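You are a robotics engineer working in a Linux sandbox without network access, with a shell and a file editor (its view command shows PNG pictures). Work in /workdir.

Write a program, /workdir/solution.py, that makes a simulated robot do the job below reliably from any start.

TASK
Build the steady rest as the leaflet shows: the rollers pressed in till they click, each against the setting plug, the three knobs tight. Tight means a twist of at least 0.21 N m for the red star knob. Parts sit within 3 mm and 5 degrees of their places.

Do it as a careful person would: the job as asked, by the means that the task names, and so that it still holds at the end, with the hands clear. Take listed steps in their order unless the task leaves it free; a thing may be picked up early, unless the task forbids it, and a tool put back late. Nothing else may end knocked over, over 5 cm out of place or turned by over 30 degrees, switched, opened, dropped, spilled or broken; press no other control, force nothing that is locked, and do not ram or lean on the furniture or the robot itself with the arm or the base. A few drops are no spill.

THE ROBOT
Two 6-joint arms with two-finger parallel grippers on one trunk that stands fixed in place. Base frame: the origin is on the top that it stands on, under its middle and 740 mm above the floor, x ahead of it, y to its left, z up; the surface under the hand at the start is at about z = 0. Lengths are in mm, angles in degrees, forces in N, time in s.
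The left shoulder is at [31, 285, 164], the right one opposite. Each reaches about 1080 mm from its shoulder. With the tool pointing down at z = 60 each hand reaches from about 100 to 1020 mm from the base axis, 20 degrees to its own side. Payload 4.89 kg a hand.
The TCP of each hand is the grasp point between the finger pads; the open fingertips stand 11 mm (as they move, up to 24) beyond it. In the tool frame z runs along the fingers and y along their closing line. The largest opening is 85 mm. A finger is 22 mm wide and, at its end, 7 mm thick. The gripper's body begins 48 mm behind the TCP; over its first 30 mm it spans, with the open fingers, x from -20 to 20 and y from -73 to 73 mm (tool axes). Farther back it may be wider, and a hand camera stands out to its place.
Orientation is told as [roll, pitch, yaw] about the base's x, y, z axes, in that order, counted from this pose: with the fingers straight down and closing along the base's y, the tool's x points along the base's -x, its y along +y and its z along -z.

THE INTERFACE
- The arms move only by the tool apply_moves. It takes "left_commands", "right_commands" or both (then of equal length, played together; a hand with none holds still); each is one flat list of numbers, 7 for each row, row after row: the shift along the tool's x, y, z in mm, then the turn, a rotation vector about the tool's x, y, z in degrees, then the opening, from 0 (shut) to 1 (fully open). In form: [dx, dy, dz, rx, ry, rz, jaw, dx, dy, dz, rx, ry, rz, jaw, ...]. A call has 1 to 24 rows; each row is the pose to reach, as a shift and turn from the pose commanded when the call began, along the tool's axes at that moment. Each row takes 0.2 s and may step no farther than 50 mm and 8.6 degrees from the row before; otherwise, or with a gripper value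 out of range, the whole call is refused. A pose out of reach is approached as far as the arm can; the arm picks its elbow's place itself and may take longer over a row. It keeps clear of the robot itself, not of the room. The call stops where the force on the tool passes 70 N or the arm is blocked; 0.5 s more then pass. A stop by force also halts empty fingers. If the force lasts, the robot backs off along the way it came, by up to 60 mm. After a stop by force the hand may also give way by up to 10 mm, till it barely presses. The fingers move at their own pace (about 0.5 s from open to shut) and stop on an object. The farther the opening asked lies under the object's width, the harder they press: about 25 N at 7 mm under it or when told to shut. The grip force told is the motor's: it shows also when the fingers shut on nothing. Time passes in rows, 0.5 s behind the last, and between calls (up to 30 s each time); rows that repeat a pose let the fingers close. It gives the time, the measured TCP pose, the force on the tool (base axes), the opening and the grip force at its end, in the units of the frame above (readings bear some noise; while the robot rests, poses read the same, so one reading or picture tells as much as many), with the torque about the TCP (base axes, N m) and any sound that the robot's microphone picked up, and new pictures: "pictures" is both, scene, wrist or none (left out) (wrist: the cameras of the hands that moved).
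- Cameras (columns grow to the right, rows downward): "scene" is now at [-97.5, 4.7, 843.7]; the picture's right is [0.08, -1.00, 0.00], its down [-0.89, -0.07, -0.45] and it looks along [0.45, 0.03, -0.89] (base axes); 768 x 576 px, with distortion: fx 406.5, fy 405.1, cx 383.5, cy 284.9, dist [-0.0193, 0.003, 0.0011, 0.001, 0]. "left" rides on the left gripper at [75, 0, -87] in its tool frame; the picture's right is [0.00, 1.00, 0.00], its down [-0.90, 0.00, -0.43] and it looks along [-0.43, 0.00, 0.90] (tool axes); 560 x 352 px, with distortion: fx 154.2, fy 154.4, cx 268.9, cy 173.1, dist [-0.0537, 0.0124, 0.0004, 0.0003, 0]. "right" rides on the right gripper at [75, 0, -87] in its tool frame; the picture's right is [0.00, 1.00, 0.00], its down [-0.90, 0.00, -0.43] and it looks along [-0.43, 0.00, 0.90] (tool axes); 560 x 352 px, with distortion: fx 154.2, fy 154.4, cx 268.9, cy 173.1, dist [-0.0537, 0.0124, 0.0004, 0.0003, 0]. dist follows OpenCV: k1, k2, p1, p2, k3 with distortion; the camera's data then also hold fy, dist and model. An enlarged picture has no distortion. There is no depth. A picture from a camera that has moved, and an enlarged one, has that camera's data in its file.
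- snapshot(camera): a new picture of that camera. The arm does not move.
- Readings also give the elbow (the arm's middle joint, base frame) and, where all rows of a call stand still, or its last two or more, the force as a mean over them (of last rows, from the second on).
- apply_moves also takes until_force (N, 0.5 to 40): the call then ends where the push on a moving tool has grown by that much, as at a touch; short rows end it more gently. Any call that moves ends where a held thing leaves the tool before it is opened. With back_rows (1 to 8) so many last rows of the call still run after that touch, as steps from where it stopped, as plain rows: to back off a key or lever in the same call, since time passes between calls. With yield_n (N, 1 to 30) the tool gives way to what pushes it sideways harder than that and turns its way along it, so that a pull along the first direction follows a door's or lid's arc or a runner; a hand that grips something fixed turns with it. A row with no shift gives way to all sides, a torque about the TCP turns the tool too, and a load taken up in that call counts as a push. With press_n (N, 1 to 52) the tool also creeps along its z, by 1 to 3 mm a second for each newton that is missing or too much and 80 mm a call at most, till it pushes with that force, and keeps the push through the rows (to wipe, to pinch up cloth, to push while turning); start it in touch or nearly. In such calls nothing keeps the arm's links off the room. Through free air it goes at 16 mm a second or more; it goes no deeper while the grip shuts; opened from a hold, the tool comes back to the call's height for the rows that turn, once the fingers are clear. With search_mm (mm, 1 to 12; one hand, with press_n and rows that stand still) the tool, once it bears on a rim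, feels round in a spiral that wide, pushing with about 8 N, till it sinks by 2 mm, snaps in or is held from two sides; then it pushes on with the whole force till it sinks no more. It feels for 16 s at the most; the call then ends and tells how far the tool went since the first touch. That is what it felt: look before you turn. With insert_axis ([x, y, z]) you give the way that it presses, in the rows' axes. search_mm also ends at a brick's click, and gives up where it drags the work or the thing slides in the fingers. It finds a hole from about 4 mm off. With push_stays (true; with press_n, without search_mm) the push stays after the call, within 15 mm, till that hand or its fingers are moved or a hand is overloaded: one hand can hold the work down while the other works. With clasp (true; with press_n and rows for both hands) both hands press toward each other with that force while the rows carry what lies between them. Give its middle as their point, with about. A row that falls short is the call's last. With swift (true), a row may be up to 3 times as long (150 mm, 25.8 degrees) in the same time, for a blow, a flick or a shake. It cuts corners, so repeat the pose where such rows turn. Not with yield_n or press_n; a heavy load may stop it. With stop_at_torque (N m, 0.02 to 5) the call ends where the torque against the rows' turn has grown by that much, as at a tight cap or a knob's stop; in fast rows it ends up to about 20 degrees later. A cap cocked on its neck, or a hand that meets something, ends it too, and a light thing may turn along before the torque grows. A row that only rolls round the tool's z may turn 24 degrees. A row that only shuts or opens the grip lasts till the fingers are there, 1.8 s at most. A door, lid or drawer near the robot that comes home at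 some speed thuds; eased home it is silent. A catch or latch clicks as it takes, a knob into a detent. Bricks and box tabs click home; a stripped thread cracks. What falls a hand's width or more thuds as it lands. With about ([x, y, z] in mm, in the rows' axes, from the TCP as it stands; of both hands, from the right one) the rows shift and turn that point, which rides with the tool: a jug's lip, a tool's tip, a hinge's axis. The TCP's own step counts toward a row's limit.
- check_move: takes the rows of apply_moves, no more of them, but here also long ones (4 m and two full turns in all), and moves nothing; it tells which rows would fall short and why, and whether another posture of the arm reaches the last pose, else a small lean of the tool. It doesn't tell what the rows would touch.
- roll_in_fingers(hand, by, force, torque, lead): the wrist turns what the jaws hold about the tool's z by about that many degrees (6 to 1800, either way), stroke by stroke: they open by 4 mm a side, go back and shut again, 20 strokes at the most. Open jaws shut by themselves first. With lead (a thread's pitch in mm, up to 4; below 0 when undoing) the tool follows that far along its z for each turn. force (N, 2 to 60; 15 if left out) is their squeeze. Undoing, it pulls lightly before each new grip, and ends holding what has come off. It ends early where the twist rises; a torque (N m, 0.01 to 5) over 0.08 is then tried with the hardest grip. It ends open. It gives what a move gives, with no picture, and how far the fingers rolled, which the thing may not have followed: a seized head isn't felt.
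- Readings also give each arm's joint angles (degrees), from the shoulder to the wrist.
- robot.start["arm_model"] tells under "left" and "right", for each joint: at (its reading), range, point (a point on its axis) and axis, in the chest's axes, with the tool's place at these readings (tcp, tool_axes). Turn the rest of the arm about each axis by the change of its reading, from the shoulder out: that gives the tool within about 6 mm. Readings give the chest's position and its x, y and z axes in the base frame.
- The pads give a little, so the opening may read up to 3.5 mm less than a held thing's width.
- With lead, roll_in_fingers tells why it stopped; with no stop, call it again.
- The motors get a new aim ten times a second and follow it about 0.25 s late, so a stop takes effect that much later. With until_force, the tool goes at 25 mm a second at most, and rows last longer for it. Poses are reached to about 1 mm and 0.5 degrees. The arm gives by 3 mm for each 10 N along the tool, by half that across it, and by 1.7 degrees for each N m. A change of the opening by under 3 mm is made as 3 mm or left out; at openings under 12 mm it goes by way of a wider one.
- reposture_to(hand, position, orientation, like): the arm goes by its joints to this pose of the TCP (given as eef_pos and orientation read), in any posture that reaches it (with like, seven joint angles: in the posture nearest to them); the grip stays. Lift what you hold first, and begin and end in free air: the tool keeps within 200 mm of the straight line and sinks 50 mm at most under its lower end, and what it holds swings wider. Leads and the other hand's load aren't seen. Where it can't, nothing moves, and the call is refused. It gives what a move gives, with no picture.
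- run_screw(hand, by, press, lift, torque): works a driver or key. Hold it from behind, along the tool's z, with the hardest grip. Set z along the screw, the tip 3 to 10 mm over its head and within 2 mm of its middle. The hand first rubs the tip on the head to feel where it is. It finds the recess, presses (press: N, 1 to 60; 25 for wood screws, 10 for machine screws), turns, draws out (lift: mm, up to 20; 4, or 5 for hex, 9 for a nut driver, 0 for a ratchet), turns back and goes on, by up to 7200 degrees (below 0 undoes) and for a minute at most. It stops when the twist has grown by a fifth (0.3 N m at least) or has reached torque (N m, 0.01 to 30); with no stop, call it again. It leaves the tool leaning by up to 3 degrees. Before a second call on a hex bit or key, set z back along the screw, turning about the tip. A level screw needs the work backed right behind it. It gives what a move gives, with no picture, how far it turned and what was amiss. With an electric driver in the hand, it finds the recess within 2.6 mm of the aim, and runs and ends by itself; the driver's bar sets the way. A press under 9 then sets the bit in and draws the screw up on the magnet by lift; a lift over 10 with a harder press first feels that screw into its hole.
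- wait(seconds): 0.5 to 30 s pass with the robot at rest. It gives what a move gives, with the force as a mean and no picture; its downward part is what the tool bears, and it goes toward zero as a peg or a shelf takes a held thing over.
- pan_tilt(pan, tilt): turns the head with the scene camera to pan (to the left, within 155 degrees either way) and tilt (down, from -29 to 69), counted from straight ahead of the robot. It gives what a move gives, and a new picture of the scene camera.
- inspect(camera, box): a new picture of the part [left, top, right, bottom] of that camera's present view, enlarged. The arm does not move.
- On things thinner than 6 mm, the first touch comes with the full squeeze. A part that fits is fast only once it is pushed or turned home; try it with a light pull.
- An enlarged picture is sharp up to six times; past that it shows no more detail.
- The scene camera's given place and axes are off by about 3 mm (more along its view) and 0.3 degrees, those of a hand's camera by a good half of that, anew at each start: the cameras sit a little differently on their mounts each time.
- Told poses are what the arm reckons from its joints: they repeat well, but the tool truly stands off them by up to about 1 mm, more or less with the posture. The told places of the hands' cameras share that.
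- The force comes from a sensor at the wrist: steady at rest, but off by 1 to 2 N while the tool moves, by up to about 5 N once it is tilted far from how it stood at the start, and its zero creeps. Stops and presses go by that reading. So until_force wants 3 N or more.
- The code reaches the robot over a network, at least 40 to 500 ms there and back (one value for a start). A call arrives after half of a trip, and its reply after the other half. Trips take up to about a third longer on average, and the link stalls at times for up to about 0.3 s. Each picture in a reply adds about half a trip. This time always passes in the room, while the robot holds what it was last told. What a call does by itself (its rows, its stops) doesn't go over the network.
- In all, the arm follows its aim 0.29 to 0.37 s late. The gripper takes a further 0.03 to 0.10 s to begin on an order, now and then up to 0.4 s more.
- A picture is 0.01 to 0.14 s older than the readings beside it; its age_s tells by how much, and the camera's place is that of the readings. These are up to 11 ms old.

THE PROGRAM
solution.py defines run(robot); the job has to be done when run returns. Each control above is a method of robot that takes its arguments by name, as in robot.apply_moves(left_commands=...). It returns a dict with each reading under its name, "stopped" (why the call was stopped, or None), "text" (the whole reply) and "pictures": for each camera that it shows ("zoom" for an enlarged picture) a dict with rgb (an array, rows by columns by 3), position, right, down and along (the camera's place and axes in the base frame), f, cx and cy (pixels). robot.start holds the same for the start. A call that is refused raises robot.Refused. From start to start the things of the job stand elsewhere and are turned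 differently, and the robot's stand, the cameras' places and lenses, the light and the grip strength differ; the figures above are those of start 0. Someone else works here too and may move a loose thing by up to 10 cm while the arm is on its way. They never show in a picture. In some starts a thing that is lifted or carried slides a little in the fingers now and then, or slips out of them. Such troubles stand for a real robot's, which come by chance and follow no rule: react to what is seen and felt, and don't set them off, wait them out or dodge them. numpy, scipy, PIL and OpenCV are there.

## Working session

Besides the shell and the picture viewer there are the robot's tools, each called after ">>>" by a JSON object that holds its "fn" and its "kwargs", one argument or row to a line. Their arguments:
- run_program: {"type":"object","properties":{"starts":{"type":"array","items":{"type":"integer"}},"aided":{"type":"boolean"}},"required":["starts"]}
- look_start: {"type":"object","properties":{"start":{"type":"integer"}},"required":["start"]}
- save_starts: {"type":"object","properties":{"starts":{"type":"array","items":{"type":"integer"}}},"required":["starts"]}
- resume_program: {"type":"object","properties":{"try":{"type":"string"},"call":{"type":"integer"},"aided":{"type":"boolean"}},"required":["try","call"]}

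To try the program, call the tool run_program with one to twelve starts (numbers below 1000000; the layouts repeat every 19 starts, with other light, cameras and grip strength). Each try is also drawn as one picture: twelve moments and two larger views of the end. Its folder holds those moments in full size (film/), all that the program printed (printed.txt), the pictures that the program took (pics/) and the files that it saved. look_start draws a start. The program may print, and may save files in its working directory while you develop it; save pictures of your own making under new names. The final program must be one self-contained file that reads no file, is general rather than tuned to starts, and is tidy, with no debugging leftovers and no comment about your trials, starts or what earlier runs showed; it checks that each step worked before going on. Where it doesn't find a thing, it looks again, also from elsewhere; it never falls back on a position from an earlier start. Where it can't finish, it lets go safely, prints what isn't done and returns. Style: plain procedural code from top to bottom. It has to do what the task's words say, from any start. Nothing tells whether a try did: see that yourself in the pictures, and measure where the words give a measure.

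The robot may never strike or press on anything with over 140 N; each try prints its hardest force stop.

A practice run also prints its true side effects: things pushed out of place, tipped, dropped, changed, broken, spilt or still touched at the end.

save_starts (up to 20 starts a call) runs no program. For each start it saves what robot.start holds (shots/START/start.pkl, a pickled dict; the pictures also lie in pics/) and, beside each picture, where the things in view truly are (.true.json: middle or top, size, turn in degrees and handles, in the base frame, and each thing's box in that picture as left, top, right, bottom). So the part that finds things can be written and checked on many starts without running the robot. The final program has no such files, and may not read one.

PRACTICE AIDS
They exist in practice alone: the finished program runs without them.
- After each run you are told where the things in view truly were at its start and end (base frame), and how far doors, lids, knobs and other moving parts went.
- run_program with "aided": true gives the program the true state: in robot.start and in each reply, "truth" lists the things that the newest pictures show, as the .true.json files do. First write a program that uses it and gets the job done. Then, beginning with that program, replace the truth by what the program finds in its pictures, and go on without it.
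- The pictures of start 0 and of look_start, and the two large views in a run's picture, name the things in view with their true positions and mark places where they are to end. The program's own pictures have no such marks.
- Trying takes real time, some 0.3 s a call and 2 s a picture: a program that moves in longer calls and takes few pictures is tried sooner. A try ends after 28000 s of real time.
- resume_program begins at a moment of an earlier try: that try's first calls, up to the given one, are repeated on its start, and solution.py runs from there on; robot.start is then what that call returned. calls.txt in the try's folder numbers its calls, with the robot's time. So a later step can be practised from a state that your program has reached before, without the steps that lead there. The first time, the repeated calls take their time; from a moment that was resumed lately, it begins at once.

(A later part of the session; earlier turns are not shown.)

```bash
cd /workdir; ls; ls runs | tail -20; wc -l dev/*.py; cat dev/mk.sh
```

```text
dev
log.sh
mont.py
pics
runs
shots
solution.py
start0
view
002_start4
003_start4
004_start4
005_start4
006_start4
007_start4
008_start16
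009_start14
009_start2
009_start3
009_start8
010_start12
010_start2
010_start4
011_start12
011_start16
011_start18
011_start2
011_start4
011_start8
  1223 dev/S.py
    55 dev/a_head.py
   129 dev/b0_shapes.py
    53 dev/b_cam.py
   146 dev/c_motion.py
   121 dev/d_vision.py
    41 dev/e_spot.py
    14 dev/ed.py
    64 dev/ef.py
   105 dev/f_route.py
   100 dev/g_look.py
   202 dev/h_handle.py
   271 dev/i_build.py
    40 dev/lib0.py
    20 dev/lib1.py
    11 dev/m1.py
    20 dev/m2.py
    23 dev/m3.py
     9 dev/m4.py
    25 dev/m5.py
    31 dev/off.py
    12 dev/pk.py
    30 dev/t.py
    28 dev/t1.py
    10 dev/t2.py
    32 dev/t3.py
    14 dev/t4.py
  2829 total
#!/bin/bash
cd /workdir/dev
cat a_head.py b0_shapes.py b_cam.py d_vision.py $(ls e_*.py 2>/dev/null) c_motion.py $(ls [f-k]_*.py 2>/dev/null) > S.py
cp S.py ../solution.py
[ -n "$1" ] && cat "$@" >> ../solution.py
true
```

```bash
cd /workdir/dev; cat a_head.py b0_shapes.py b_cam.py d_vision.py
```

```text
"""Builds the steady rest: the setting plug, three slotted arms, three rollers, three knobs.

Lengths are in mm, angles in degrees. One hand works at a time; the other is swung back.
A hand's pose is [x, y, z, yaw, pitch]: pitch leans the hand about the fingers' closing line,
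the camera's side going up when it is positive. A thing is a dict of its kind, its middle
("at") and its axes, with z up as it sits in the finished rest.
"""
import cv2
import numpy as np
from scipy.spatial.transform import Rotation

DOWN = np.diag([-1.0, 1.0, -1.0])
UP = np.array([0.0, 0.0, 1.0])
SIDE = {"left": 1, "right": -1}
OTHER = {"left": "right", "right": "left"}
WRIST_LENGTH = 240.0   # from the TCP back to the wrist's middle joint
FINGER_LENGTH = 23.0   # how far the fingertips stand beyond the TCP when they hold a part
LEAN = 55.0            # the pitch at which a part is taken that has to be stood up
ATTEMPTS = 7           # for each step
CLOCK = [0.0, 0]  # DBG
def rec(tag, pictures, **k): __import__("pickle").dump(dict(k, tag=tag, clock=CLOCK[0], pictures=[{a: b for a, b in p.items() if a != "rgb"} for p in pictures]), open("rec.pkl", "ab"))  # DBG
def show(t): return f"{t['kind']}{np.round(t['at'], 1).tolist()}y{bearing(t['axes'][:, 0]):.1f}t{tilt(t):.1f}s{t.get('score', 0):.2f}u{t.get('support', 0):.2f}"  # DBG
def log(*a): open("log.txt", "a").write(f"{CLOCK[0]:.0f} " + " ".join(str(np.round(x, 2).tolist()) if isinstance(x, (np.ndarray, float, np.floating)) or (isinstance(x, list) and x and isinstance(x[0], float)) else str(x) for x in a) + "\n")  # DBG


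class Setback(Exception):
    """A step didn't work out; it is tried again after a fresh look round."""


def require(condition, trouble):
    if not condition:
        raise Setback(trouble)


def turn(axes, angles):
    return Rotation.from_euler(axes, angles, degrees=True).as_matrix()


def heading(angle):
    return turn("z", angle)[:, 0]


def bearing(vector):
    return np.degrees(np.arctan2(vector[1], vector[0]))


def wrap(angle, period=360):
    return (angle + period / 2) % period - period / 2


def apart(a, b):
    """The distance between two points as seen from above."""
    return np.hypot(a[0] - b[0], a[1] - b[1])


# ---------------------------------------------------------------- the things' shapes

STATIONS = (60, 180, 300)   # directions of the studs, from the frame's foot block
STUD_RADIUS = 80.0
RING_TOP = 32.0
SOCKET_FLOOR = 18.0
RACK_FLOOR = 4.0
HOLE = np.array([-35.8, 0.0, 7.0])   # the mouth of an arm's hole, in the arm's axes
ROLLER_RADIUS = 26.0   # from the plug's axis to that of a roller which touches it
TOUCHING = 0.25        # the widest gap that a picture can't tell from a touch
SIZE = {"plug": (30, 30, 52), "arm": (88, 22, 14), "roller": (22, 22, 24), "knob": (30, 30, 24),
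        "frame": (240, 230, 64), "rack": (40, 146, 15), "leaflet": (0, 420, 0)}
PITCH = 1.25           # of the studs' thread
PARTS = ("plug", "arm", "roller", "knob")
GRIP_POINT = {"plug": (0, 0, 0), "arm": (-18, 0, 0), "roller": (0, 0, 6), "knob": (0, 0, 5)}
GRIP_DEPTH = {"plug": 22, "arm": 12, "roller": 7, "knob": 13}   # of the fingertips under an upright part's top
BARRELS = {"plug": [(15, -25, 25)], "roller": [(11, 0.4, 11.6), (4, -11.6, -1.5)], "knob": [(15, -3, 11)]}


def ring(radius, z, count, x=0.0, y=0.0):
    """Edge points: each row holds a point and the edge's direction there."""
    angle = np.linspace(0, 2 * np.pi, count, endpoint=False)
    points = np.c_[x + radius * np.cos(angle), y + radius * np.sin(angle), np.full(count, z)]
    along = np.roll(points, -1, 0) - np.roll(points, 1, 0)
    return np.c_[points, along / np.linalg.norm(along, axis=1)[:, None]]


def line(start, end, count):
    along = np.subtract(end, start)
    points = start + np.outer((np.arange(count) + 0.5) / count, along)
    return np.c_[points, np.tile(along / np.linalg.norm(along), (count, 1))]


def oblong(back, front, half, z, lengthwise, crosswise):
    return np.vstack([line((back, y, z), (front, y, z), lengthwise) for y in (-half, half)]
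                     + [line((x, -half, z), (x, half, z), crosswise) for x in (back, front)])


def placed(edges, axes, at=0.0):
    return np.c_[edges[:, :3] @ axes.T + at, edges[:, 3:] @ axes.T]


def star(radius, z):
    return ring(radius * (1 + 0.12 * np.cos(np.arange(70) * np.pi / 7)), z, 70)


def near_side(edges, sight):
    """The part of a ring that faces the camera."""
    return edges[edges[:, 4] * sight[0] - edges[:, 3] * sight[1] > 0.15]


def face_edges(kind, sight):
    """The edges of a thing that is seen from above or from below."""
    side = np.sign(sight[2])
    if kind == "plug":
        return [ring(13.5, 26 * side, 60), ring(15, 24.5 * side, 60)]
    if kind == "arm":
        return [oblong(-44, 44, 11, 7 * side, 30, 10), oblong(4.2, 23.7, 4.46, 7 * side, 10, 5),
                ring(4.3, 7 * side, 24, x=HOLE[0])]
    if kind == "roller" and side > 0:
        return [ring(10.2, 12, 48), ring(11, 11.2, 32), ring(5, 12.3, 32), near_side(ring(11, 0.8, 32), sight)]
    if kind == "roller":
        return [ring(10.2, 0, 32), ring(11, 0.8, 32), ring(6.5, -1, 24), ring(3.2, -12, 16), ring(4, -11.2, 16)]
    if kind == "knob" and side > 0:
        return [star(13.85, 12), star(15.17, 10.4), near_side(star(15.17, -2.6), sight)]
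    if kind == "knob":
        return [star(15.17, -2.6)]
    if kind == "rack":
        return [placed(oblong(-73, 73, 19.5, 7.5, 40, 10), turn("z", 90))] + [
            ring(4.4, 7.5, 12, y=y) for y in (-49, 0, 49)]
    if kind == "leaflet":
        return [line((0, -210, 0), (0, 210, 0), 80)] + [line((0, y, 0), (50, y, 100), 20) for y in (-210, 210)]
    station = [ring(2.95, 21.1, 16, x=STUD_RADIUS)]
    station += [line((62, y, 6.7), (100, y, 6.7), 15) for y in (-17.8, -12.4, 12.4, 17.8)]
    return [ring(59.9, 0, 90), ring(102.4, 0, 150)[15:136], ring(43.2, 0, 60), ring(16.3, 0, 30)] + [
        placed(np.vstack(station), turn("z", angle)) for angle in STATIONS]


def outline(thing, eye):
    """The edges that show from a camera's place, in the thing's own axes."""
    sight = (eye - thing["at"]) @ thing["axes"]
    sight = sight / np.linalg.norm(sight)
    if thing["kind"] == "arm" and abs(thing["axes"][2, 1]) > 0.9:
        return placed(oblong(-44, 44, 7, 11, 30, 8), turn("x", -90 * np.sign(sight[1])))
    if thing["kind"] not in BARRELS or abs(sight[2]) > 0.55:
        return np.vstack(face_edges(thing["kind"], sight))
    edges = []
    for radius, low, high in BARRELS[thing["kind"]]:
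        edges += [line((0, y, low), (0, y, high), 12) for y in (-radius, radius)]
        for z in (low, high):
            rim = ring(radius - 0.4, z, 3 * radius)
            edges.append(rim[rim[:, 0] > 0.2 * radius])
    return placed(np.vstack(edges), turn("z", bearing(sight)))


def resting(kind, at, yaw=0.0, tip=0.0):
    """A thing on the bench, tipped about its x axis by a multiple of 90 degrees."""
    height = SIZE[kind][2 if tip % 180 == 0 else 1]
    return {"kind": kind, "at": np.array([at[0], at[1], height / 2]), "axes": turn("xz", [tip, yaw])}


def rest_poses(kind, at, tips):
    """All the ways, in steps, in which a thing may rest with these tips."""
    poses = []
    for tip in tips:
        if kind == "arm":
            yaws = range(0, 180 if tip == 90 else 360, 4)
        elif tip == 90:
            yaws = range(0, 180 if kind == "plug" else 360, 10)
        else:
            yaws = range(0, 72 if kind == "knob" else 1, 9)
        poses += [resting(kind, at, yaw, tip) for yaw in yaws]
    return poses


def tilt(thing):
    slope = np.degrees(np.arccos(np.clip(thing["axes"][2, 2], -1, 1)))
    return min(slope, 180 - slope) if thing["kind"] == "plug" else slope


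def point_of(thing, local):
    return thing["at"] + thing["axes"] @ local


def shifted(thing, change, axes):
    rotation = Rotation.from_rotvec(axes @ change[3:6], degrees=True).as_matrix()
    return dict(thing, at=thing["at"] + axes @ change[:3], axes=rotation @ thing["axes"])


# ---------------------------------------------------------------- cameras

def view_axes(picture):
    return np.array([picture["right"], picture["down"], picture["along"]], float)


def project(picture, points):
    local = (np.atleast_2d(points) - picture["position"]) @ view_axes(picture).T
    depth = np.maximum(local[:, 2], 1.0)
    x, y = local[:, 0] / depth, local[:, 1] / depth
    if picture.get("dist") is not None:
        k1, k2, p1, p2, k3 = picture["dist"]
        r2 = np.minimum(x * x + y * y, 6.0)
        radial = 1 + r2 * (k1 + r2 * (k2 + r2 * k3))
        x, y = (x * radial + 2 * p1 * x * y + p2 * (r2 + 2 * x * x),
                y * radial + p1 * (r2 + 2 * y * y) + 2 * p2 * x * y)
    return np.c_[picture["cx"] + picture["f"] * x, picture["cy"] + picture.get("fy", picture["f"]) * y]


def enlarge(robot, camera, view, points):
    """An enlarged picture that holds these points, as far as the camera's view does."""
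    height, width = view["rgb"].shape[:2]
    pixels = project(view, points)
    low, high = pixels.min(0), pixels.max(0)
    scale = np.clip(max((high - low) / [width, height]), 1 / 6, 0.9)
    half = scale * np.array([width, height]) / 2
    middle = np.clip((low + high) / 2, half, [width, height] - half)
    box = [int(value) for value in (*(middle - half), *(middle + half))]
    CLOCK[1] += 1  # DBG
    return dict(robot.inspect(camera=camera, box=box)["pictures"]["zoom"], id=CLOCK[1] - 1)  # DBG
    return robot.inspect(camera=camera, box=box)["pictures"]["zoom"]


def square(centre, half, z):
    return np.array([[centre[0] + a * half, centre[1] + b * half, z] for a in (-1, 1) for b in (-1, 1)])


def remount(picture, hand, mount):
    """The picture with its camera shifted and turned on the hand by the mount's errors."""
    axes = view_axes(picture)
    tool = axes.T @ hand["eye_axes"]
    axes = axes @ Rotation.from_rotvec(tool @ mount[3:], degrees=True).as_matrix().T
    return dict(picture, position=picture["position"] + tool @ mount[:3],
                right=axes[0], down=axes[1], along=axes[2])


def hand_picture(hand, centre, radius):
    """An enlarged picture of a ball of that radius, from the hand's camera."""
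    axes = hand["eye_axes"] @ hand["axes"].T
    view = dict(hand["lens"], position=hand["at"] + hand["axes"] @ hand["eye"],
                right=axes[0], down=axes[1], along=axes[2])
    corners = centre + radius * np.vstack([axes[:2], -axes[:2]])
    return remount(enlarge(hand["robot"], hand["name"], view, corners), hand, hand["mount"])


# ---------------------------------------------------------------- finding things in pictures

def top_view(pictures, corner, shape, cell):
    """A level patch, as one camera's pictures show it: rows run along x, columns along y."""
    points = corner + cell * np.c_[np.indices(shape).reshape(2, -1).T, np.zeros(shape[0] * shape[1])]
    view = np.zeros((*shape, 3), np.float32)
    for picture in pictures:
        pixels = project(picture, points).reshape(*shape, 2).astype(np.float32)
        footprint = cell * picture["f"] / np.linalg.norm(points.mean(0) - picture["position"])
        image = cv2.GaussianBlur(picture["rgb"].astype(np.float32), (0, 0), max(0.5, 0.4 * footprint))
        inside = ((pixels > 0) & (pixels < np.array(image.shape[1::-1]) - 1)).all(2)
        view[inside] = cv2.remap(image, pixels[..., 0], pixels[..., 1], cv2.INTER_LINEAR)[inside]
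    return view


def edge_field(view):
    """Each edge's direction as a doubled angle, its length near 1 for any clear edge."""
    gx, gy = np.gradient(np.sqrt(view + 10), axis=(0, 1))
    field = np.dstack([(gx * gx - gy * gy).sum(2), 2 * (gx * gy).sum(2)])
    field /= (gx * gx + gy * gy).sum(2)[..., None] + 0.12
    return cv2.GaussianBlur(field.astype(np.float32), (0, 0), 0.8)


def match(pictures, guesses, reach, cell, count=1):
    """Slides the guesses over a view from above, up to reach in x and y. The best places, best first."""
    eye = pictures[0]["position"]
    shown = [placed(outline(guess, eye), guess["axes"], guess["at"]) for guess in guesses]
    centre = np.array([*guesses[0]["at"][:2], np.median(shown[0][:, 2])])
    flat = []
    for edges in shown:
        ends = np.array([edges[:, :3], edges[:, :3] + 0.1 * edges[:, 3:]]) - eye
        flat.append((eye - centre + ends * (centre[2] - eye[2]) / ends[..., 2:])[..., :2] / cell)
    margin = int(max(np.abs(ends).max() for ends in flat)) + 2
    half = (np.ones(2) * reach / cell).astype(int)
    corner = centre - cell * np.array([*(half + margin), 0])
    field = edge_field(top_view(pictures, corner, 2 * (half + margin) + 1, cell))
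    best, which = np.full(2 * half + 1, -1.0), np.zeros(2 * half + 1, int)
    for index, (points, ahead) in enumerate(flat):
        angle = 2 * np.arctan2(*(ahead - points).T[::-1])
        kernel = np.zeros((2 * margin + 1, 2 * margin + 1, 2), np.float32)
        np.add.at(kernel, tuple(np.round(points + margin).astype(int).T), -np.c_[np.cos(angle), np.sin(angle)])
        score = cv2.matchTemplate(field, kernel / len(points), cv2.TM_CCORR)
        which[score > best] = index
        best = np.maximum(best, score)
    found = []
    for _ in range(count):
        peak = np.unravel_index(best.argmax(), best.shape)
        guess = guesses[which[peak]]
        scale = (np.median(shown[which[peak]][:, 2]) - eye[2]) / (centre[2] - eye[2])
        found.append(dict(guess, at=guess["at"] + scale * cell * np.array([*(peak - half), 0]), score=best[peak]))
        cv2.circle(best, (int(peak[1]), int(peak[0])), int(30 / cell), -1, -1)
    return found


def nearest_edges(image, pixels, along, span):
    """How far across each point the likeliest edge lies, and how clear it is, from 0 to 1."""
    across = np.c_[-along[:, 1], along[:, 0]]
    steps = np.arange(-span - 1, span + 1.01, 0.5)
    profile = 0
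    for offset in (-2, 0, 2):
        grid = ((pixels + offset * along)[:, None] + steps[:, None] * across[:, None]).astype(np.float32)
        profile += cv2.remap(image, grid[..., 0], grid[..., 1], cv2.INTER_LINEAR) / 3
    slope = np.linalg.norm(profile[:, 2:] - profile[:, :-2], axis=2)
    before, middle, after, steps = slope[:, :-2], slope[:, 1:-1], slope[:, 2:], steps[2:-2]
    appeal = ((middle >= before) & (middle > after)) * np.sqrt(middle) * np.exp(-(steps / span) ** 2 * 1.4)
    pick = np.arange(len(pixels)), appeal.argmax(1)
    bend = np.minimum(before[pick] - 2 * middle[pick] + after[pick], -1e-6)
    offset = steps[pick[1]] + np.clip(0.25 * (before[pick] - after[pick]) / bend, -0.5, 0.5)
    inside = ((pixels > span + 3) & (pixels < np.array(image.shape[1::-1]) - span - 4)).all(1)
    return np.c_[across, offset, inside * (appeal[pick] > 0) * middle[pick] ** 2 / (middle[pick] ** 2 + 20)]


def fit_edges(pictures, model, spread, spans):
    """Fits the values for which model(values), a camera and its edges for each picture, lies on the
    pictures' edges. The values start at 0, give or take spread. Also tells what share of the edges is there."""
    images = [cv2.GaussianBlur(picture["rgb"].astype(np.float32), (0, 0), 0.7) for picture in pictures]
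    values = np.zeros(len(spread))
    free = np.diag(spread)[np.array(spread) > 0]
    for span in spans:
        weights = np.linalg.lstsq(free.T, values, rcond=None)[0]
        pixels, found = [], []
        for image, (camera, edges) in zip(images, model(values)):
            pixels.append(project(camera, edges[:, :3]))
            along = project(camera, edges[:, :3] + 0.1 * edges[:, 3:]) - pixels[-1]
            found.append(nearest_edges(image, pixels[-1], along / np.linalg.norm(along, axis=1)[:, None], span))
        across, offset, clear = np.split(np.vstack(found), [2, 3], axis=1)
        offset, clear = offset.ravel(), clear.ravel()
        nudged = [np.vstack([project(camera, edges[:, :3]) for camera, edges in model(values + 0.01 * way)])
                  for way in free]
        slopes = ((np.array(nudged) - np.vstack(pixels)) * across).sum(2).T / 0.01
        step = np.zeros(len(free))
        for share in (0.6, 0.6, 0.25, 0.25, 0.25, 0.25, 0.25):
            scale = max(0.4, share * span)
            trust = clear / (1 + ((offset - slopes @ step) / scale) ** 2) ** 2 / (2 * scale) ** 2
            step = np.linalg.solve(slopes.T @ (slopes * trust[:, None]) + np.eye(len(free)),
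                                   slopes.T @ (trust * offset) - weights)
        values = values + step @ free
    return values, np.mean(clear * (np.abs(offset - slopes @ step) < 1))


def steadied(pictures, values):
    """The pictures with their cameras shifted across the view, by two values each."""
    return [dict(picture, position=picture["position"] + shift @ view_axes(picture)[:2])
            for picture, shift in zip(pictures, values.reshape(-1, 2))]


def refine(pictures, thing, spread, axes=np.eye(3), spans=(10, 6, 4, 3, 2, 2)):
    """The thing as it fits the pictures best; spread tells how far it may shift along and turn about the axes.
    Views from different places are allowed to disagree by the noise in the arm's readings."""
    outlines = [outline(thing, picture["position"]) for picture in pictures]
    noise = 0.4 if any(apart(picture["position"], pictures[0]["position"]) > 5 for picture in pictures) else 0.0

    def model(values):
        moved = shifted(thing, values, axes)
        return [(picture, placed(edges, moved["axes"], moved["at"]))
                for picture, edges in zip(steadied(pictures, values[6:]), outlines)]

    values, support = fit_edges(pictures, model, spread + [noise] * 2 * len(pictures), spans)
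    return dict(shifted(thing, values, axes), support=support)
```

```bash
cd /workdir/dev; cat e_spot.py c_motion.py f_route.py g_look.py
```

```text
def colour_masks(view):
    """Where a view has the colour of the bench's mat, and of each kind of part."""
    red, green, blue = np.moveaxis(np.log(view + 8), -1, 0)
    steel = (np.ptp([red, green, blue], axis=0) < 0.2) & (2 * green - red - blue < 0.14) & (green > 4.1)
    return {"mat": (2 * green - red - blue > 0.14) & (green > red) & (green > blue - 0.05),
            "knob": (red - green > 0.55) & (red - blue > 0.55),
            "roller": (green - blue > 0.33) & (red - green > -0.03) & (red - green < 0.5),
            "plug": steel, "arm": steel}


def colour_share(pictures, name, at, inner, outer):
    """How much of a level ring round a point has that colour."""
    cell = outer / 20
    view = top_view(pictures, at - [outer, outer, 0], (41, 41), cell)
    radius = cell * np.hypot(*(np.indices((41, 41)) - 20))
    return colour_masks(view)[name][(radius >= inner) & (radius <= outer)].mean()


def coloured_spots(pictures, kind, centre, reach):
    """Rough places of the patches that have the colour and about the size of a knob or a roller."""
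    half = (np.ones(2) * reach).astype(int)
    corner = np.array([*(centre[:2] - half), 20.0])
    mask = colour_masks(top_view(pictures, corner, 2 * half + 1, 1.0))[kind].astype(np.uint8)
    _, _, stats, middles = cv2.connectedComponentsWithStats(cv2.morphologyEx(mask, cv2.MORPH_CLOSE, np.ones((5, 5))))
    return [resting(kind, corner[:2] + middle[::-1]) for middle, area in zip(middles[1:], stats[1:, 4])
            if 0.2 < area / SIZE[kind][0] ** 2 < 2.5]


def spot(pictures, kind, centre, reach):
    """Rough places of the parts of a kind that lie on the mat."""
    if kind == "arm":
        found = match(pictures, rest_poses(kind, centre, [0]), reach, 1.2, 5)
        return [part for part in found if part["score"] > 0.52]
    if kind == "plug":
        found = [part for part in match(pictures, rest_poses(kind, centre, [0]), reach, 1.2, 20)
                 if part["score"] > 0.5 and colour_share(pictures, kind, part["at"] + 26 * UP, 0, 11) > 0.7]
    else:
        found = coloured_spots(pictures, kind, centre, reach)
    return [part for part in found if colour_share(pictures, "mat", part["at"] + 10 * UP, 20, 36) > 0.2]


# ---------------------------------------------------------------- moving the hands

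def tool_axes(pose):
    return turn("z", pose[3]) @ DOWN @ turn("y", pose[4])


def wrist_zero(hand, pose):
    """The yaw at which the hand's last joint is in the middle of its range."""
    reach = (pose[:3] - WRIST_LENGTH * tool_axes(pose)[:, 2])[:2] - hand["base"]
    offset = np.arcsin(min(1.0, hand["offset"] / np.hypot(*reach)))
    side = SIDE[hand["name"]]
    return wrap(bearing(reach) + 20 * side) - 20 * side + side * np.degrees(offset)


def wrist_turn(hand, pose):
    """How far a pose turns the hand's last joint from the middle of its range."""
    return wrap(pose[3] - wrist_zero(hand, pose))


def unwound(hand, pose):
    """The same pose, its yaw counted as the wrist has to turn."""
    return np.array([*pose[:3], wrist_zero(hand, pose) + wrist_turn(hand, pose), pose[4]])


def note(hand, reply):
    """Keeps the hand's readings from a reply."""
    name = hand["name"]
    hand["at"] = np.array(reply[name + "_eef_pos"], float)
    hand["axes"] = turn("xyz", reply[name + "_orientation"]) @ DOWN
    hand["force"] = np.array(reply[name + "_force"], float)
    hand["width"] = reply[name + "_gripper_width"]
    hand["heard"] += str(reply.get("heard", ""))
    hand["stopped"] = reply["stopped"]
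    if reply.get("heard") or (reply["stopped"] and "as much as was asked" not in reply["stopped"]): log("  !", reply.get("heard"), reply["stopped"], hand["at"])  # DBG
    CLOCK[0] = reply["clock"]  # DBG


def adopt_reading(hand):
    """Takes the measured pose as the commanded one."""
    axes = hand["axes"]
    pitch = np.degrees(np.arctan2(axes[2, 0], -axes[2, 2]))
    hand["pose"] = unwound(hand, np.array([*hand["at"], bearing(axes[:, 1]) - 90, pitch]))
    hand["aim_axes"] = axes


def new_hand(robot, name):
    model = robot.start["arm_model"][name]
    points = np.array(model["point"]) + robot.start["chest position"]
    picture = robot.start["pictures"][name]
    hand = {"robot": robot, "name": name, "base": points[0, :2], "heard": "", "opening": 85.0,
            "offset": abs((points[5] - points[0]) @ model["axis"][1]),
            "mount": np.zeros(6), "frame": None, "held": None, "lens": picture}
    note(hand, robot.start)
    adopt_reading(hand)
    hand["eye"] = hand["axes"].T @ (picture["position"] - hand["at"])
    hand["eye_axes"] = view_axes(picture) @ hand["axes"]
    return hand


def rows_for(hand, poses):
    """The poses as rows for the robot; the turns are counted on past half a circle."""
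    rows, before = [], np.zeros(3)
    for pose in poses:
        shift = hand["aim_axes"].T @ (pose[:3] - hand["pose"][:3])
        rotation = Rotation.from_matrix(hand["aim_axes"].T @ tool_axes(pose)).as_rotvec(degrees=True)
        if np.linalg.norm(rotation - before) > 180:
            rotation *= 1 - 360 / np.linalg.norm(rotation)
        rows += [*shift, *rotation, min(1.0, hand["opening"] / 85)]
        before = rotation
    return {hand["name"] + "_commands": [float(value) for value in rows]}


def steps_along(start, waypoints, step, turn_step):
    poses = []
    for goal in waypoints:
        change = np.array(goal, float) - start
        count = int(np.ceil(max(np.linalg.norm(change[:3]) / step, np.hypot(*change[3:]) / turn_step, 1)))
        poses += [start + change * (i + 1) / count for i in range(count)]
        start = poses[-1]
    return poses


def move(hand, *waypoints, step=45.0, turn_step=8.0, settle=0, **options):
    """Moves through the waypoints; False if the move was stopped or fell short."""
    poses = steps_along(hand["pose"], waypoints, step, turn_step)
    poses += poses[-1:] * settle
    while poses:
        count = 1
        while count < min(24, len(poses)) and np.abs(poses[count] - hand["pose"])[3:].sum() < 170:
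            count += 1
        batch, poses = poses[:count], poses[count:]
        reply = hand["robot"].apply_moves(**rows_for(hand, batch), **options)
        note(hand, reply)
        if reply["stopped"] or "out of reach" in reply["text"]:
            if not reply["stopped"]: log("  ! reach", reply["text"][-300:])  # DBG
            adopt_reading(hand)
            return False
        hand["pose"], hand["aim_axes"] = batch[-1].copy(), tool_axes(batch[-1])
        miss = hand["at"] - hand["pose"][:3]
        if np.linalg.norm(hand["force"]) < 5:
            hand["pose"][:3] += miss * (1.0 if np.linalg.norm(miss) > 2.5 else 0.25)
    return True


def raised(pose, by):
    return np.array(pose, float) + [0, 0, by, 0, 0]


def at_height(pose, z):
    return raised(pose, z - pose[2])


def slid(pose, shift):
    return np.array(pose, float) + [shift[0], shift[1], 0, 0, 0]


def set_opening(hand, opening):
    hand["opening"] = opening
    move(hand, hand["pose"], settle=2)


def lower(hand, z, force, step=5.0):
    """Goes straight down to that height, or till the hand bears on something; True if it got there."""
    return move(hand, at_height(hand["pose"], z), step=step, until_force=force)


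def centre_over(hand, pose):
    """Takes up the last tenths of a millimetre between the hand and the pose, as seen from above."""
    for _ in range(3):
        if apart(pose, hand["at"]) > 0.2:
            move(hand, slid(hand["pose"], pose[:3] - hand["at"]), settle=1)


def high_pose(hand, direction):
    """A pose high over the bench, at that direction from the hand's base."""
    pose = np.array([*(hand["base"] + 430 * heading(direction)[:2]), 400, 0, 0])
    return pose + [0, 0, 0, wrist_zero(hand, pose), 0]


def swing(hand, direction):
    """Swings the hand round its base, high over the bench, to point that way."""
    start = bearing(hand["pose"][:2] - hand["base"])
    angles = np.linspace(start, direction, int(abs(direction - start) / 25) + 2)
    return move(hand, at_height(hand["pose"], 400), *[high_pose(hand, angle) for angle in angles])


# ---------------------------------------------------------------- keeping clear of things

def blocks(thing):
    """Upright blocks that enclose a thing: rows of x, y, yaw, half length, half width, rounding, top."""
    kind, yaw = thing["kind"], bearing(thing["axes"][:, 0])
    if kind == "frame":
        rows = [(10, 0, 120, 115, 0, 11), (0, 0, 0, 0, 105, 39), (115, 0, 22, 82, 0, 50)]
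        rows += [(*(STUD_RADIUS * heading(angle))[:2], 0, 0, 4, 54) for angle in STATIONS]
    elif kind == "rack":
        rows = [(0, 0, 19.5, 73, 0, 15), (0, 0, 11, 94, 0, 8)]
    elif kind == "leaflet":
        rows = [(100 + z / 5, 0, 100 - z / 5, 212, 0, z + 30) for z in range(0, 250, 30)]
    else:
        half = np.abs(turn("z", -yaw) @ thing["axes"]) @ SIZE[kind] / 2
        rounding = min(half[:2]) if kind in BARRELS and abs(thing["axes"][2, 2]) > 0.9 else 0
        rows = [(0, 0, half[0] - rounding, half[1] - rounding, rounding, thing["at"][2] + half[2])]
    return [(*(thing["at"] + turn("z", yaw) @ [x, y, 0])[:2], yaw, *size) for x, y, *size in rows]


def obstacles(world, but=None):
    things = world["fixed"] + world["loose"] + list(world["built"].values())
    return np.array([row for thing in things if thing is not but for row in blocks(thing)])


def gap(rows, balls):
    """The least distance between the blocks and the balls (rows of x, y, z, radius)."""
    dx, dy = balls[:, :1] - rows[:, 0], balls[:, 1:2] - rows[:, 1]
    cos, sin = np.cos(np.radians(rows[:, 2])), np.sin(np.radians(rows[:, 2]))
    along, across = np.abs(dx * cos + dy * sin) - rows[:, 3], np.abs(dy * cos - dx * sin) - rows[:, 4]
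    beside = np.hypot(np.maximum(along, 0), np.maximum(across, 0)) + np.minimum(np.maximum(along, across), 0)
    beside, above = beside - rows[:, 5], balls[:, 2:3] - rows[:, 6]
    distance = np.hypot(np.maximum(beside, 0), np.maximum(above, 0)) + np.minimum(np.maximum(beside, above), 0)
    return (distance - balls[:, 3:]).min()


def hand_balls(hand, pose, opening):
    """Balls that fill the fingers, the gripper, its camera, the wrist and what the hand holds."""
    balls = [(x, side * (opening / 2 + radius), FINGER_LENGTH - back, radius)
             for back, radius in ((3.5, 3.5), (12, 4.5), (22, 6), (35, 9), (52, 15))
             for x in (radius - 11, 0, 11 - radius) for side in (-1, 1)]
    balls += [(0, y, -68, 24) for y in (-48, 0, 48)] + [(0, 0, z, 46) for z in (-115, -160, -200)]
    balls += [(72, y, -100, 28) for y in (-20, 20)]
    if hand["held"]:
        size = np.array(SIZE[hand["held"]["kind"]])
        balls += [(*point_of(hand["held"], share * (size - size.min()) / 2), 0.7 * size[1])
                  for share in np.linspace(-1, 1, 5)]
    balls, axes = np.array(balls), tool_axes(pose)
    balls[:, :3] = pose[:3] + balls[:, :3] @ axes.T
    side = SIDE[hand["name"]]
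    sideways = heading(wrist_zero(hand, pose) - 90 * side)
    link = side * np.cross(axes[:, 2], sideways)
    wrist = pose[:3] - WRIST_LENGTH * axes[:, 2]
    knuckle = wrist + 100 * link / np.linalg.norm(link)
    return np.vstack([balls, [[*point, 62] for point in (wrist, knuckle, knuckle - hand["offset"] * sideways)]])


def clearance(rows, hand, pose, opening):
    """How far the hand stays from the blocks; its wrist has to stay well above the bench, too."""
    balls = hand_balls(hand, pose, opening)
    return min(gap(rows, balls), balls[-3:, 2].min() - 110)


def arc(hand, start, goal, pull):
    """Poses from start to goal round the hand's base, drawn in toward it by pull at their middle."""
    ends = np.array([[apart(pose, hand["base"]), bearing(pose[:2] - hand["base"]), *pose[2:]]
                     for pose in (start, goal)])
    poses = []
    for share in np.linspace(0, 1, min(12, int(apart(start, goal) / 90 + abs(goal[3] - start[3]) / 80) + 2)):
        radius, angle, *rest = ends[0] + share * (ends[1] - ends[0])
        radius -= pull * np.sin(np.pi * share)
        poses.append(np.array([*(hand["base"] + radius * heading(angle)[:2]), *rest]))
    return poses


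def route(world, hand, goal):
    """Waypoints up, over and down to the goal that the arm can reach and that touch nothing, or None."""
    rows, start, goal = obstacles(world), hand["pose"], unwound(hand, goal)
    opening, checks = min(hand["width"], 45), 0
    for height in (50, 65, 80, 100, 120, 150, 220, 320):
        for pull in (0, 70, -70, 140):
            path = arc(hand, at_height(start, max(start[2], height)), at_height(goal, max(goal[2], height)), pull)
            if any(clearance(rows, hand, pose, opening) < 6 for pose in steps_along(path[0], path, 15, 12)):
                continue
            verdict = hand["robot"].check_move(**rows_for(hand, path + [goal]))["text"]
            if "fall short" not in verdict:
                return path + [goal]
            log("  no route", start, goal, len(path), verdict[:160])  # DBG
            checks += 1
            if checks == 3:
                return None
    return None


def travel(world, hand, goal):
    """Goes to the goal; False if there is no way to it."""
    path = route(world, hand, goal)
    if path is None:
        return False
    path = [pose for before, pose in zip([hand["pose"]] + path, path) if np.abs(pose - before).max() > 0.05]
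    arrived = not path or move(hand, *path, step=32.0 if hand["held"] else 45.0, settle=1)
    require_grip(hand)
    require(arrived, "the hand was stopped on its way")
    return True


# ---------------------------------------------------------------- looking round

def park(world):
    """Swings the working hand back, out of the scene camera's view."""
    hand = world["hand"]
    if hand:
        require(travel(world, hand, high_pose(hand, 0)), "the hand can't get back")
        swing(hand, 140 * SIDE[hand["name"]])
        world["hand"] = None


def survey(world):
    """Finds the frame, the rack, the leaflet and the loose parts with the scene camera."""
    park(world)
    robot, middle, reach = world["robot"], np.array([320.0, 0.0]), (360, 580)
    view = robot.pan_tilt(pan=0, tilt=62)["pictures"]["scene"]
    pictures = [view] + [enlarge(robot, "scene", view, square((325, y), 320, 0) * [1.1, 1, 1]) for y in (230, -270)]
    frame = match(pictures, [resting("frame", middle, yaw) for yaw in range(-60, 60, 3)], reach, 2.0)[0]
    require(frame["score"] > 0.25, "the frame is not in view")
    frame = refine(pictures[1:], frame, [3, 3, 0, 0, 0, 3], spans=(3, 2, 2))
    behind = point_of(frame, [180, 0, 0])
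    leaflet = match(pictures, [resting("leaflet", behind, yaw) for yaw in range(-25, 26)], (150, 300), 2.0)[0]
    rack = match(pictures, [resting("rack", middle, yaw) for yaw in range(0, 180, 4)], reach, 2.0)[0]
    rack = refine(pictures[1:], rack, [3, 3, 0, 0, 0, 3], spans=(3, 2, 2))
    world["fixed"] = [frame] + [thing for thing in (leaflet, rack) if thing["score"] > 0.5]
    world["loose"] = [part for kind in PARTS for part in spot(pictures, kind, middle, reach)
                      if not any(apart(part["at"], built["at"]) < 20 for built in world["built"].values())]
    log("survey", [show(t) for t in world["fixed"] + world["loose"]])  # DBG
    for hand in world["hands"].values():
        if hand["frame"]:
            anchor(world, hand["frame"])


def anchor(world, frame):
    """Shifts what the scene camera saw, so that its frame stands where a hand's camera found it."""
    shift = frame["at"] - world["fixed"][0]["at"]
    for thing in world["fixed"] + world["loose"]:
        thing["at"] = thing["at"] + shift


def calibrate(world, hand):
    """Measures the frame, and how the hand's camera sits on its mount, in views from three sides."""
    frame, pictures = world["fixed"][0], []
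    zero = wrist_zero(hand, np.array([*frame["at"], 0, 0]))
    for yaw in zero + np.array([0, -110, 110]):
        if travel(world, hand, np.array([*(frame["at"] + 45 * heading(yaw))[:2], 165, yaw, 0])):
            pictures.append(hand_picture(hand, frame["at"], 112))
    require(len(pictures) > 1, "the frame is out of reach")
    frame = match(pictures[:1], [frame], 30, 1.0)[0]
    edges = outline(frame, pictures[0]["position"])

    def model(values):
        moved = shifted(frame, values, np.eye(3))
        return [(remount(picture, hand, values[6:12]), placed(edges, moved["axes"], moved["at"]))
                for picture in steadied(pictures, values[12:])]

    spread = [3, 3, 0, 0, 0, 3] + [2, 2, 3, 0.2, 0.2, 0.2] + [0.4] * 2 * len(pictures)
    values, support = fit_edges(pictures, model, spread, (8, 6, 4, 3, 2, 2))
    log("calib", hand["name"], values, support)  # DBG
    require(support > 0.35, "the frame can't be made out")
    hand["mount"], hand["frame"] = values[6:12], shifted(frame, values, np.eye(3))
    anchor(world, hand["frame"])


def use_hand(world, name):
    """Makes that hand the working one."""
    hand = world["hands"][name]
    if world["hand"] is not hand:
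        park(world)
        world["hand"] = hand
        hand["opening"] = 45.0
        require(swing(hand, 0), "the hand was stopped on its way")
    if hand["frame"] is None:
        calibrate(world, hand)
    return hand


def two_views(world, hand, centre, radius, hover):
    """A picture from about straight above the centre and one from the hovering pose, where the hand stays."""
    asides = [slid(hover, 60 * heading(hover[3] + angle)) for angle in (0, 60, -60, 120, -120)]
    require(any(travel(world, hand, pose) for pose in asides), "there is no room to look")
    pictures = [hand_picture(hand, centre, radius)]
    require(travel(world, hand, hover), "there is no room to look")
    return pictures + [hand_picture(hand, centre, radius)]


def identify(pictures, kind, near, reach):
    """The part of that kind near a place on the mat, however it rests, or None."""
    rec("identify", pictures, kind=kind, near=near, reach=reach)  # DBG
    fits = []
    for tip in (0, 90) if kind in ("plug", "arm") else (0, 90, 180):
        guess = match(pictures[:1], rest_poses(kind, near, [tip]), reach, 0.5)[0]
        floors = (0, RACK_FLOOR) if kind == "roller" and tip == 0 else (0,)
        fits += [refine(pictures, dict(guess, at=guess["at"] + floor * UP), [3, 3, 0, 0, 0, 5]) for floor in floors]
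    log("  ident", [show(fit) for fit in fits])  # DBG
    best = max(fits, key=lambda fit: fit["support"])
    lies = kind != "arm" and abs(tilt(best) - 90) < 20
    return best if best["support"] > (0.38 if lies else 0.65 if kind == "arm" else 0.5) else None
```

```bash
cd /workdir/dev; cat h_handle.py
```

```text
# ---------------------------------------------------------------- taking parts and putting them down

def require_grip(hand):
    if hand["held"] and hand["width"] < 5:
        kind, hand["held"] = hand["held"]["kind"], None
        raise Setback(f"the {kind} slipped out of the fingers")


def in_hand(hand, pose=None):
    """The held part in the base frame, at the measured pose or at the given one."""
    at, axes = (hand["at"], hand["axes"]) if pose is None else (pose[:3], tool_axes(pose))
    return dict(hand["held"], at=at + axes @ hand["held"]["at"], axes=axes @ hand["held"]["axes"])


def hold(hand, part):
    """Keeps where a part lies in the hand."""
    hand["held"] = dict(part, at=hand["axes"].T @ (part["at"] - hand["at"]), axes=hand["axes"].T @ part["axes"])


def extent(part, direction):
    """How wide a part is in a direction."""
    local, size = np.abs(direction @ part["axes"]), SIZE[part["kind"]]
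    return local @ size if part["kind"] == "arm" else np.hypot(*local[:2]) * size[0] + local[2] * size[2]


def grasps_from_above(part, anyhow=False):
    """Grasps with the fingers straight down. With anyhow, also those that only serve to shift the part."""
    kind, height = part["kind"], extent(part, UP)
    tips = part["at"][2] + height / 2 - (GRIP_DEPTH[kind] if tilt(part) < 20 else min(height - 2, 25))
    point = point_of(part, GRIP_POINT[kind])
    if kind == "arm":
        along = bearing(part["axes"][:, 0])
        points = [point_of(part, [x, 0, 0]) for x in (0, -15, 15, -30, 30)] if anyhow else [point]
        options = [(point, along + angle) for point in points for angle in (0, 180)]
    elif abs(tilt(part) - 90) < 20:
        along = bearing(part["axes"][:, 2])
        options = [(part["at"] if angle % 180 else point, along + angle) for angle in (0, 90, 180, 270)]
    else:
        options = [(point, yaw) for yaw in range(0, 360, 15)]
    return [np.array([*point[:2], tips + FINGER_LENGTH, yaw, 0]) for point, yaw in options]


def leaning_grasps(part):
    """Grasps from which a quarter turn of the hand stands a lying part up, or lays one that stands on its head."""
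    point = point_of(part, GRIP_POINT[part["kind"]])
    yaws = range(0, 360, 15) if tilt(part) > 160 else [bearing(part["axes"][:, 2])]
    if part["kind"] == "plug":
        yaws = [yaws[0], yaws[0] + 180]
    poses = [np.array([*point[:2], point[2] - min(point[2], extent(part, UP) / 2) + 1.5, yaw, LEAN]) for yaw in yaws]
    return [pose - [*(tool_axes(pose) @ [-11, 0, FINGER_LENGTH]), 0, 0] for pose in poses]


def opening_for(part, pose):
    return extent(part, tool_axes(pose)[:, 1]) + 10


def best_grasp(world, hand, part, poses):
    """The best of the grasps that the hand can reach: roomy, near the part's middle, with little turning. Or None."""
    rows, ranked = obstacles(world, but=part), []
    for pose in poses:
        room, wound = clearance(rows, hand, pose, opening_for(part, pose)), abs(wrist_turn(hand, pose))
        if room > (3 if pose[4] else -1) and wound < (135 if pose[4] else 170):
            turning = abs(unwound(hand, pose)[3] - hand["pose"][3]) + wound
            ranked.append((turning / 100 + apart(pose, part["at"]) / 5 - min(room, 10), pose))
    ranked.sort(key=lambda option: option[0])
    return next((unwound(hand, pose) for _, pose in ranked[::max(1, len(ranked) // 8)] if route(world, hand, pose)), None)


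def approach(world, part):
    """Picks a hand that can get at the part, and a grasp for it."""
    current = world["hand"]["name"] if world["hand"] else "right"
    names = [current, OTHER[current]]
    names.sort(key=lambda name: not 250 < apart(part["at"], world["hands"][name]["base"]) < 850)
    for name in names:
        hand = use_hand(world, name)
        grasp = best_grasp(world, hand, part, grasps_from_above(part, anyhow=True))
        if grasp is not None:
            return hand, grasp
    raise Setback(f"neither hand can get at the {part['kind']}")


def find_part(world, kind):
    """Brings a hand over a loose part of that kind and measures the part."""
    for _ in range(4):
        parts = [part for part in world["loose"] if part["kind"] == kind]
        require(parts, f"no loose {kind} is in view")
        part = min(parts, key=lambda part: apart(part["at"], world["fixed"][0]["at"])
                   - (1000 * part.get("score", 0) if kind == "plug" else 0))
        hand, grasp = approach(world, part)
        hover = at_height(grasp, part["at"][2] + SIZE[kind][2] / 2 + 85)
        pictures = two_views(world, hand, part["at"], 62 if kind == "arm" else 42, hover)
        found = identify(pictures, kind, part["at"], 20)
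        if found:
            part.update(found)
            return hand, part
        log("  not there", show(part))  # DBG
        others = [other for other in world["loose"] if other is not part]
        moved = spot([hand_picture(hand, part["at"], 150)], kind, part["at"], 130)
        world["loose"] = others + [new for new in moved
                                   if not any(apart(new["at"], other["at"]) < 20 for other in others)
                                   and not any(apart(new["at"], built["at"]) < 20 for built in world["built"].values())]
    raise Setback(f"the {kind} can't be made out")


def take(world, hand, part, grasp):
    """Goes down on the grasp, shuts the fingers and lifts the part."""
    width = extent(part, tool_axes(grasp)[:, 1])
    hand["opening"] = opening_for(part, grasp)
    require(travel(world, hand, raised(grasp, 65)), f"there is no way to the {part['kind']}")
    require(move(hand, grasp, step=5.0, until_force=5), f"the fingers came down on something by the {part['kind']}")
    set_opening(hand, 0.0)
    log("  take", part["kind"], grasp, hand["at"] - grasp[:3], hand["width"], hand["force"])  # DBG
    require(width - 4.5 < hand["width"] < width + 2, f"the fingers missed the {part['kind']}")
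    hold(hand, part)
    hand["held"]["at"][1] = 0.0
    world["loose"] = [other for other in world["loose"] if other is not part]
    lifted = move(hand, raised(hand["pose"], 15), step=5.0, until_force=15)
    require_grip(hand)
    require(lifted, f"the {part['kind']} is caught")


def let_go(hand, rise=30.0):
    """Opens the fingers a little and draws them straight up."""
    hand["held"] = None
    set_opening(hand, min(85.0, hand["width"] + 12))
    move(hand, raised(hand["pose"], rise), step=10.0)


def set_down(world, hand, pitch, next_grasps=None):
    """Puts the held part on a free spot of the mat, the hand at that pitch, so that one of next_grasps can follow."""
    rows, spots = obstacles(world), []
    for x in range(170, 480, 25):
        for y in range(-400, 401, 25):
            room = gap(rows, np.array([[x, y, 0, SIZE[hand["held"]["kind"]][0] / 2]]))
            if room > 25 and 340 < apart((x, y), hand["base"]) < 760:
                spots.append((apart((x, y), hand["at"]) / 6 - min(room, 60), x, y))
    for _, x, y in sorted(spots)[:60:2]:
        zero = wrist_zero(hand, np.array([x, y, 0, 0, 0]))
        for yaw in sorted(zero + np.arange(-120, 121, 30), key=lambda yaw: abs(yaw - hand["pose"][3])):
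            pose = np.array([x, y, 0, yaw, pitch])
            pose[:3] += [x, y, extent(in_hand(hand, pose), UP) / 2] - in_hand(hand, pose)["at"]
            part = in_hand(hand, pose)
            if clearance(rows, hand, pose, 45) < 12:
                continue
            if next_grasps and best_grasp(world, hand, part, next_grasps(hand, part)) is None:
                continue
            if travel(world, hand, raised(pose, 15)):
                lower(hand, pose[2] + 5, 3, step=2.5)
                lower(hand, pose[2] - 10, 3, step=0.7)
                require_grip(hand)
                log("  set down", pose, hand["at"], hand["force"])  # DBG
                world["loose"].append(in_hand(hand))
                let_go(hand, 40)
                return
    raise Setback("there is no free spot on the mat")


def fetch(world, kind, suits=lambda hand, part, grasp: True):
    """Takes an upright part of that kind in a grasp that suits. A part that lies, stands on its head
    or can't be taken so is first turned, or put on a free spot."""
    def useful_grasps(hand, part):
        if tilt(part) < 20:
            return [pose for pose in grasps_from_above(part) if suits(hand, part, pose)]
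        return [] if kind == "arm" else leaning_grasps(part)

    for _ in range(6):
        hand, part = find_part(world, kind)
        grasp = best_grasp(world, hand, part, useful_grasps(hand, part))
        ready = grasp is not None and tilt(part) < 20
        if grasp is None:
            hand, grasp = approach(world, part)
        take(world, hand, part, grasp)
        if ready:
            return hand
        set_down(world, hand, LEAN - 90 if grasp[4] else 0, useful_grasps)
    raise Setback(f"the {kind} can't be stood up")


def fit_held(picture, part, axes):
    """Where the picture shows a held part. Unless it has clearly slid, it keeps its height and lean."""
    rec("held", [picture], part=part, axes=axes)  # DBG
    arm = part["axes"] @ GRIP_POINT[part["kind"]]
    guesses = [shifted(part, np.array([0, 0, 0, 0, lean, 0]), axes) for lean in (0, -8, 8, -16, 16)]
    guesses = [dict(guess, at=guess["at"] + arm - guess["axes"] @ GRIP_POINT[part["kind"]]) for guess in guesses]
    kept = refine([picture], part, [2, 1, 0, 0, 0, 1], axes)
    slid = [refine([picture], guess, [3, 1, 3, 0, 6, 1], axes) for guess in (kept, match([picture], guesses, 12, 0.3)[0])]
    best = max(slid, key=lambda fit: fit["support"])
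    change = lambda f: (axes.T @ (f["at"] - part["at"]), np.degrees(Rotation.from_matrix(f["axes"] @ part["axes"].T).as_rotvec() @ axes[:, 1]), f["support"])  # DBG
    log("  held", part["kind"], *change(kept), "|", *change(best))  # DBG
    return best if best["support"] > kept["support"] + 0.06 else kept


def measure_held(hand):
    """Measures how the part lies in the fingers now."""
    part = in_hand(hand)
    kind = part["kind"]
    picture = hand_picture(hand, point_of(part, [0, 0, SIZE[kind][2] / 2 - 5]), 45 if kind == "arm" else 28)
    part = fit_held(picture, part, hand["axes"])
    require(part["support"] > 0.4 and tilt(part) < 25, f"the {kind} has shifted in the fingers")
    hold(hand, part)
```

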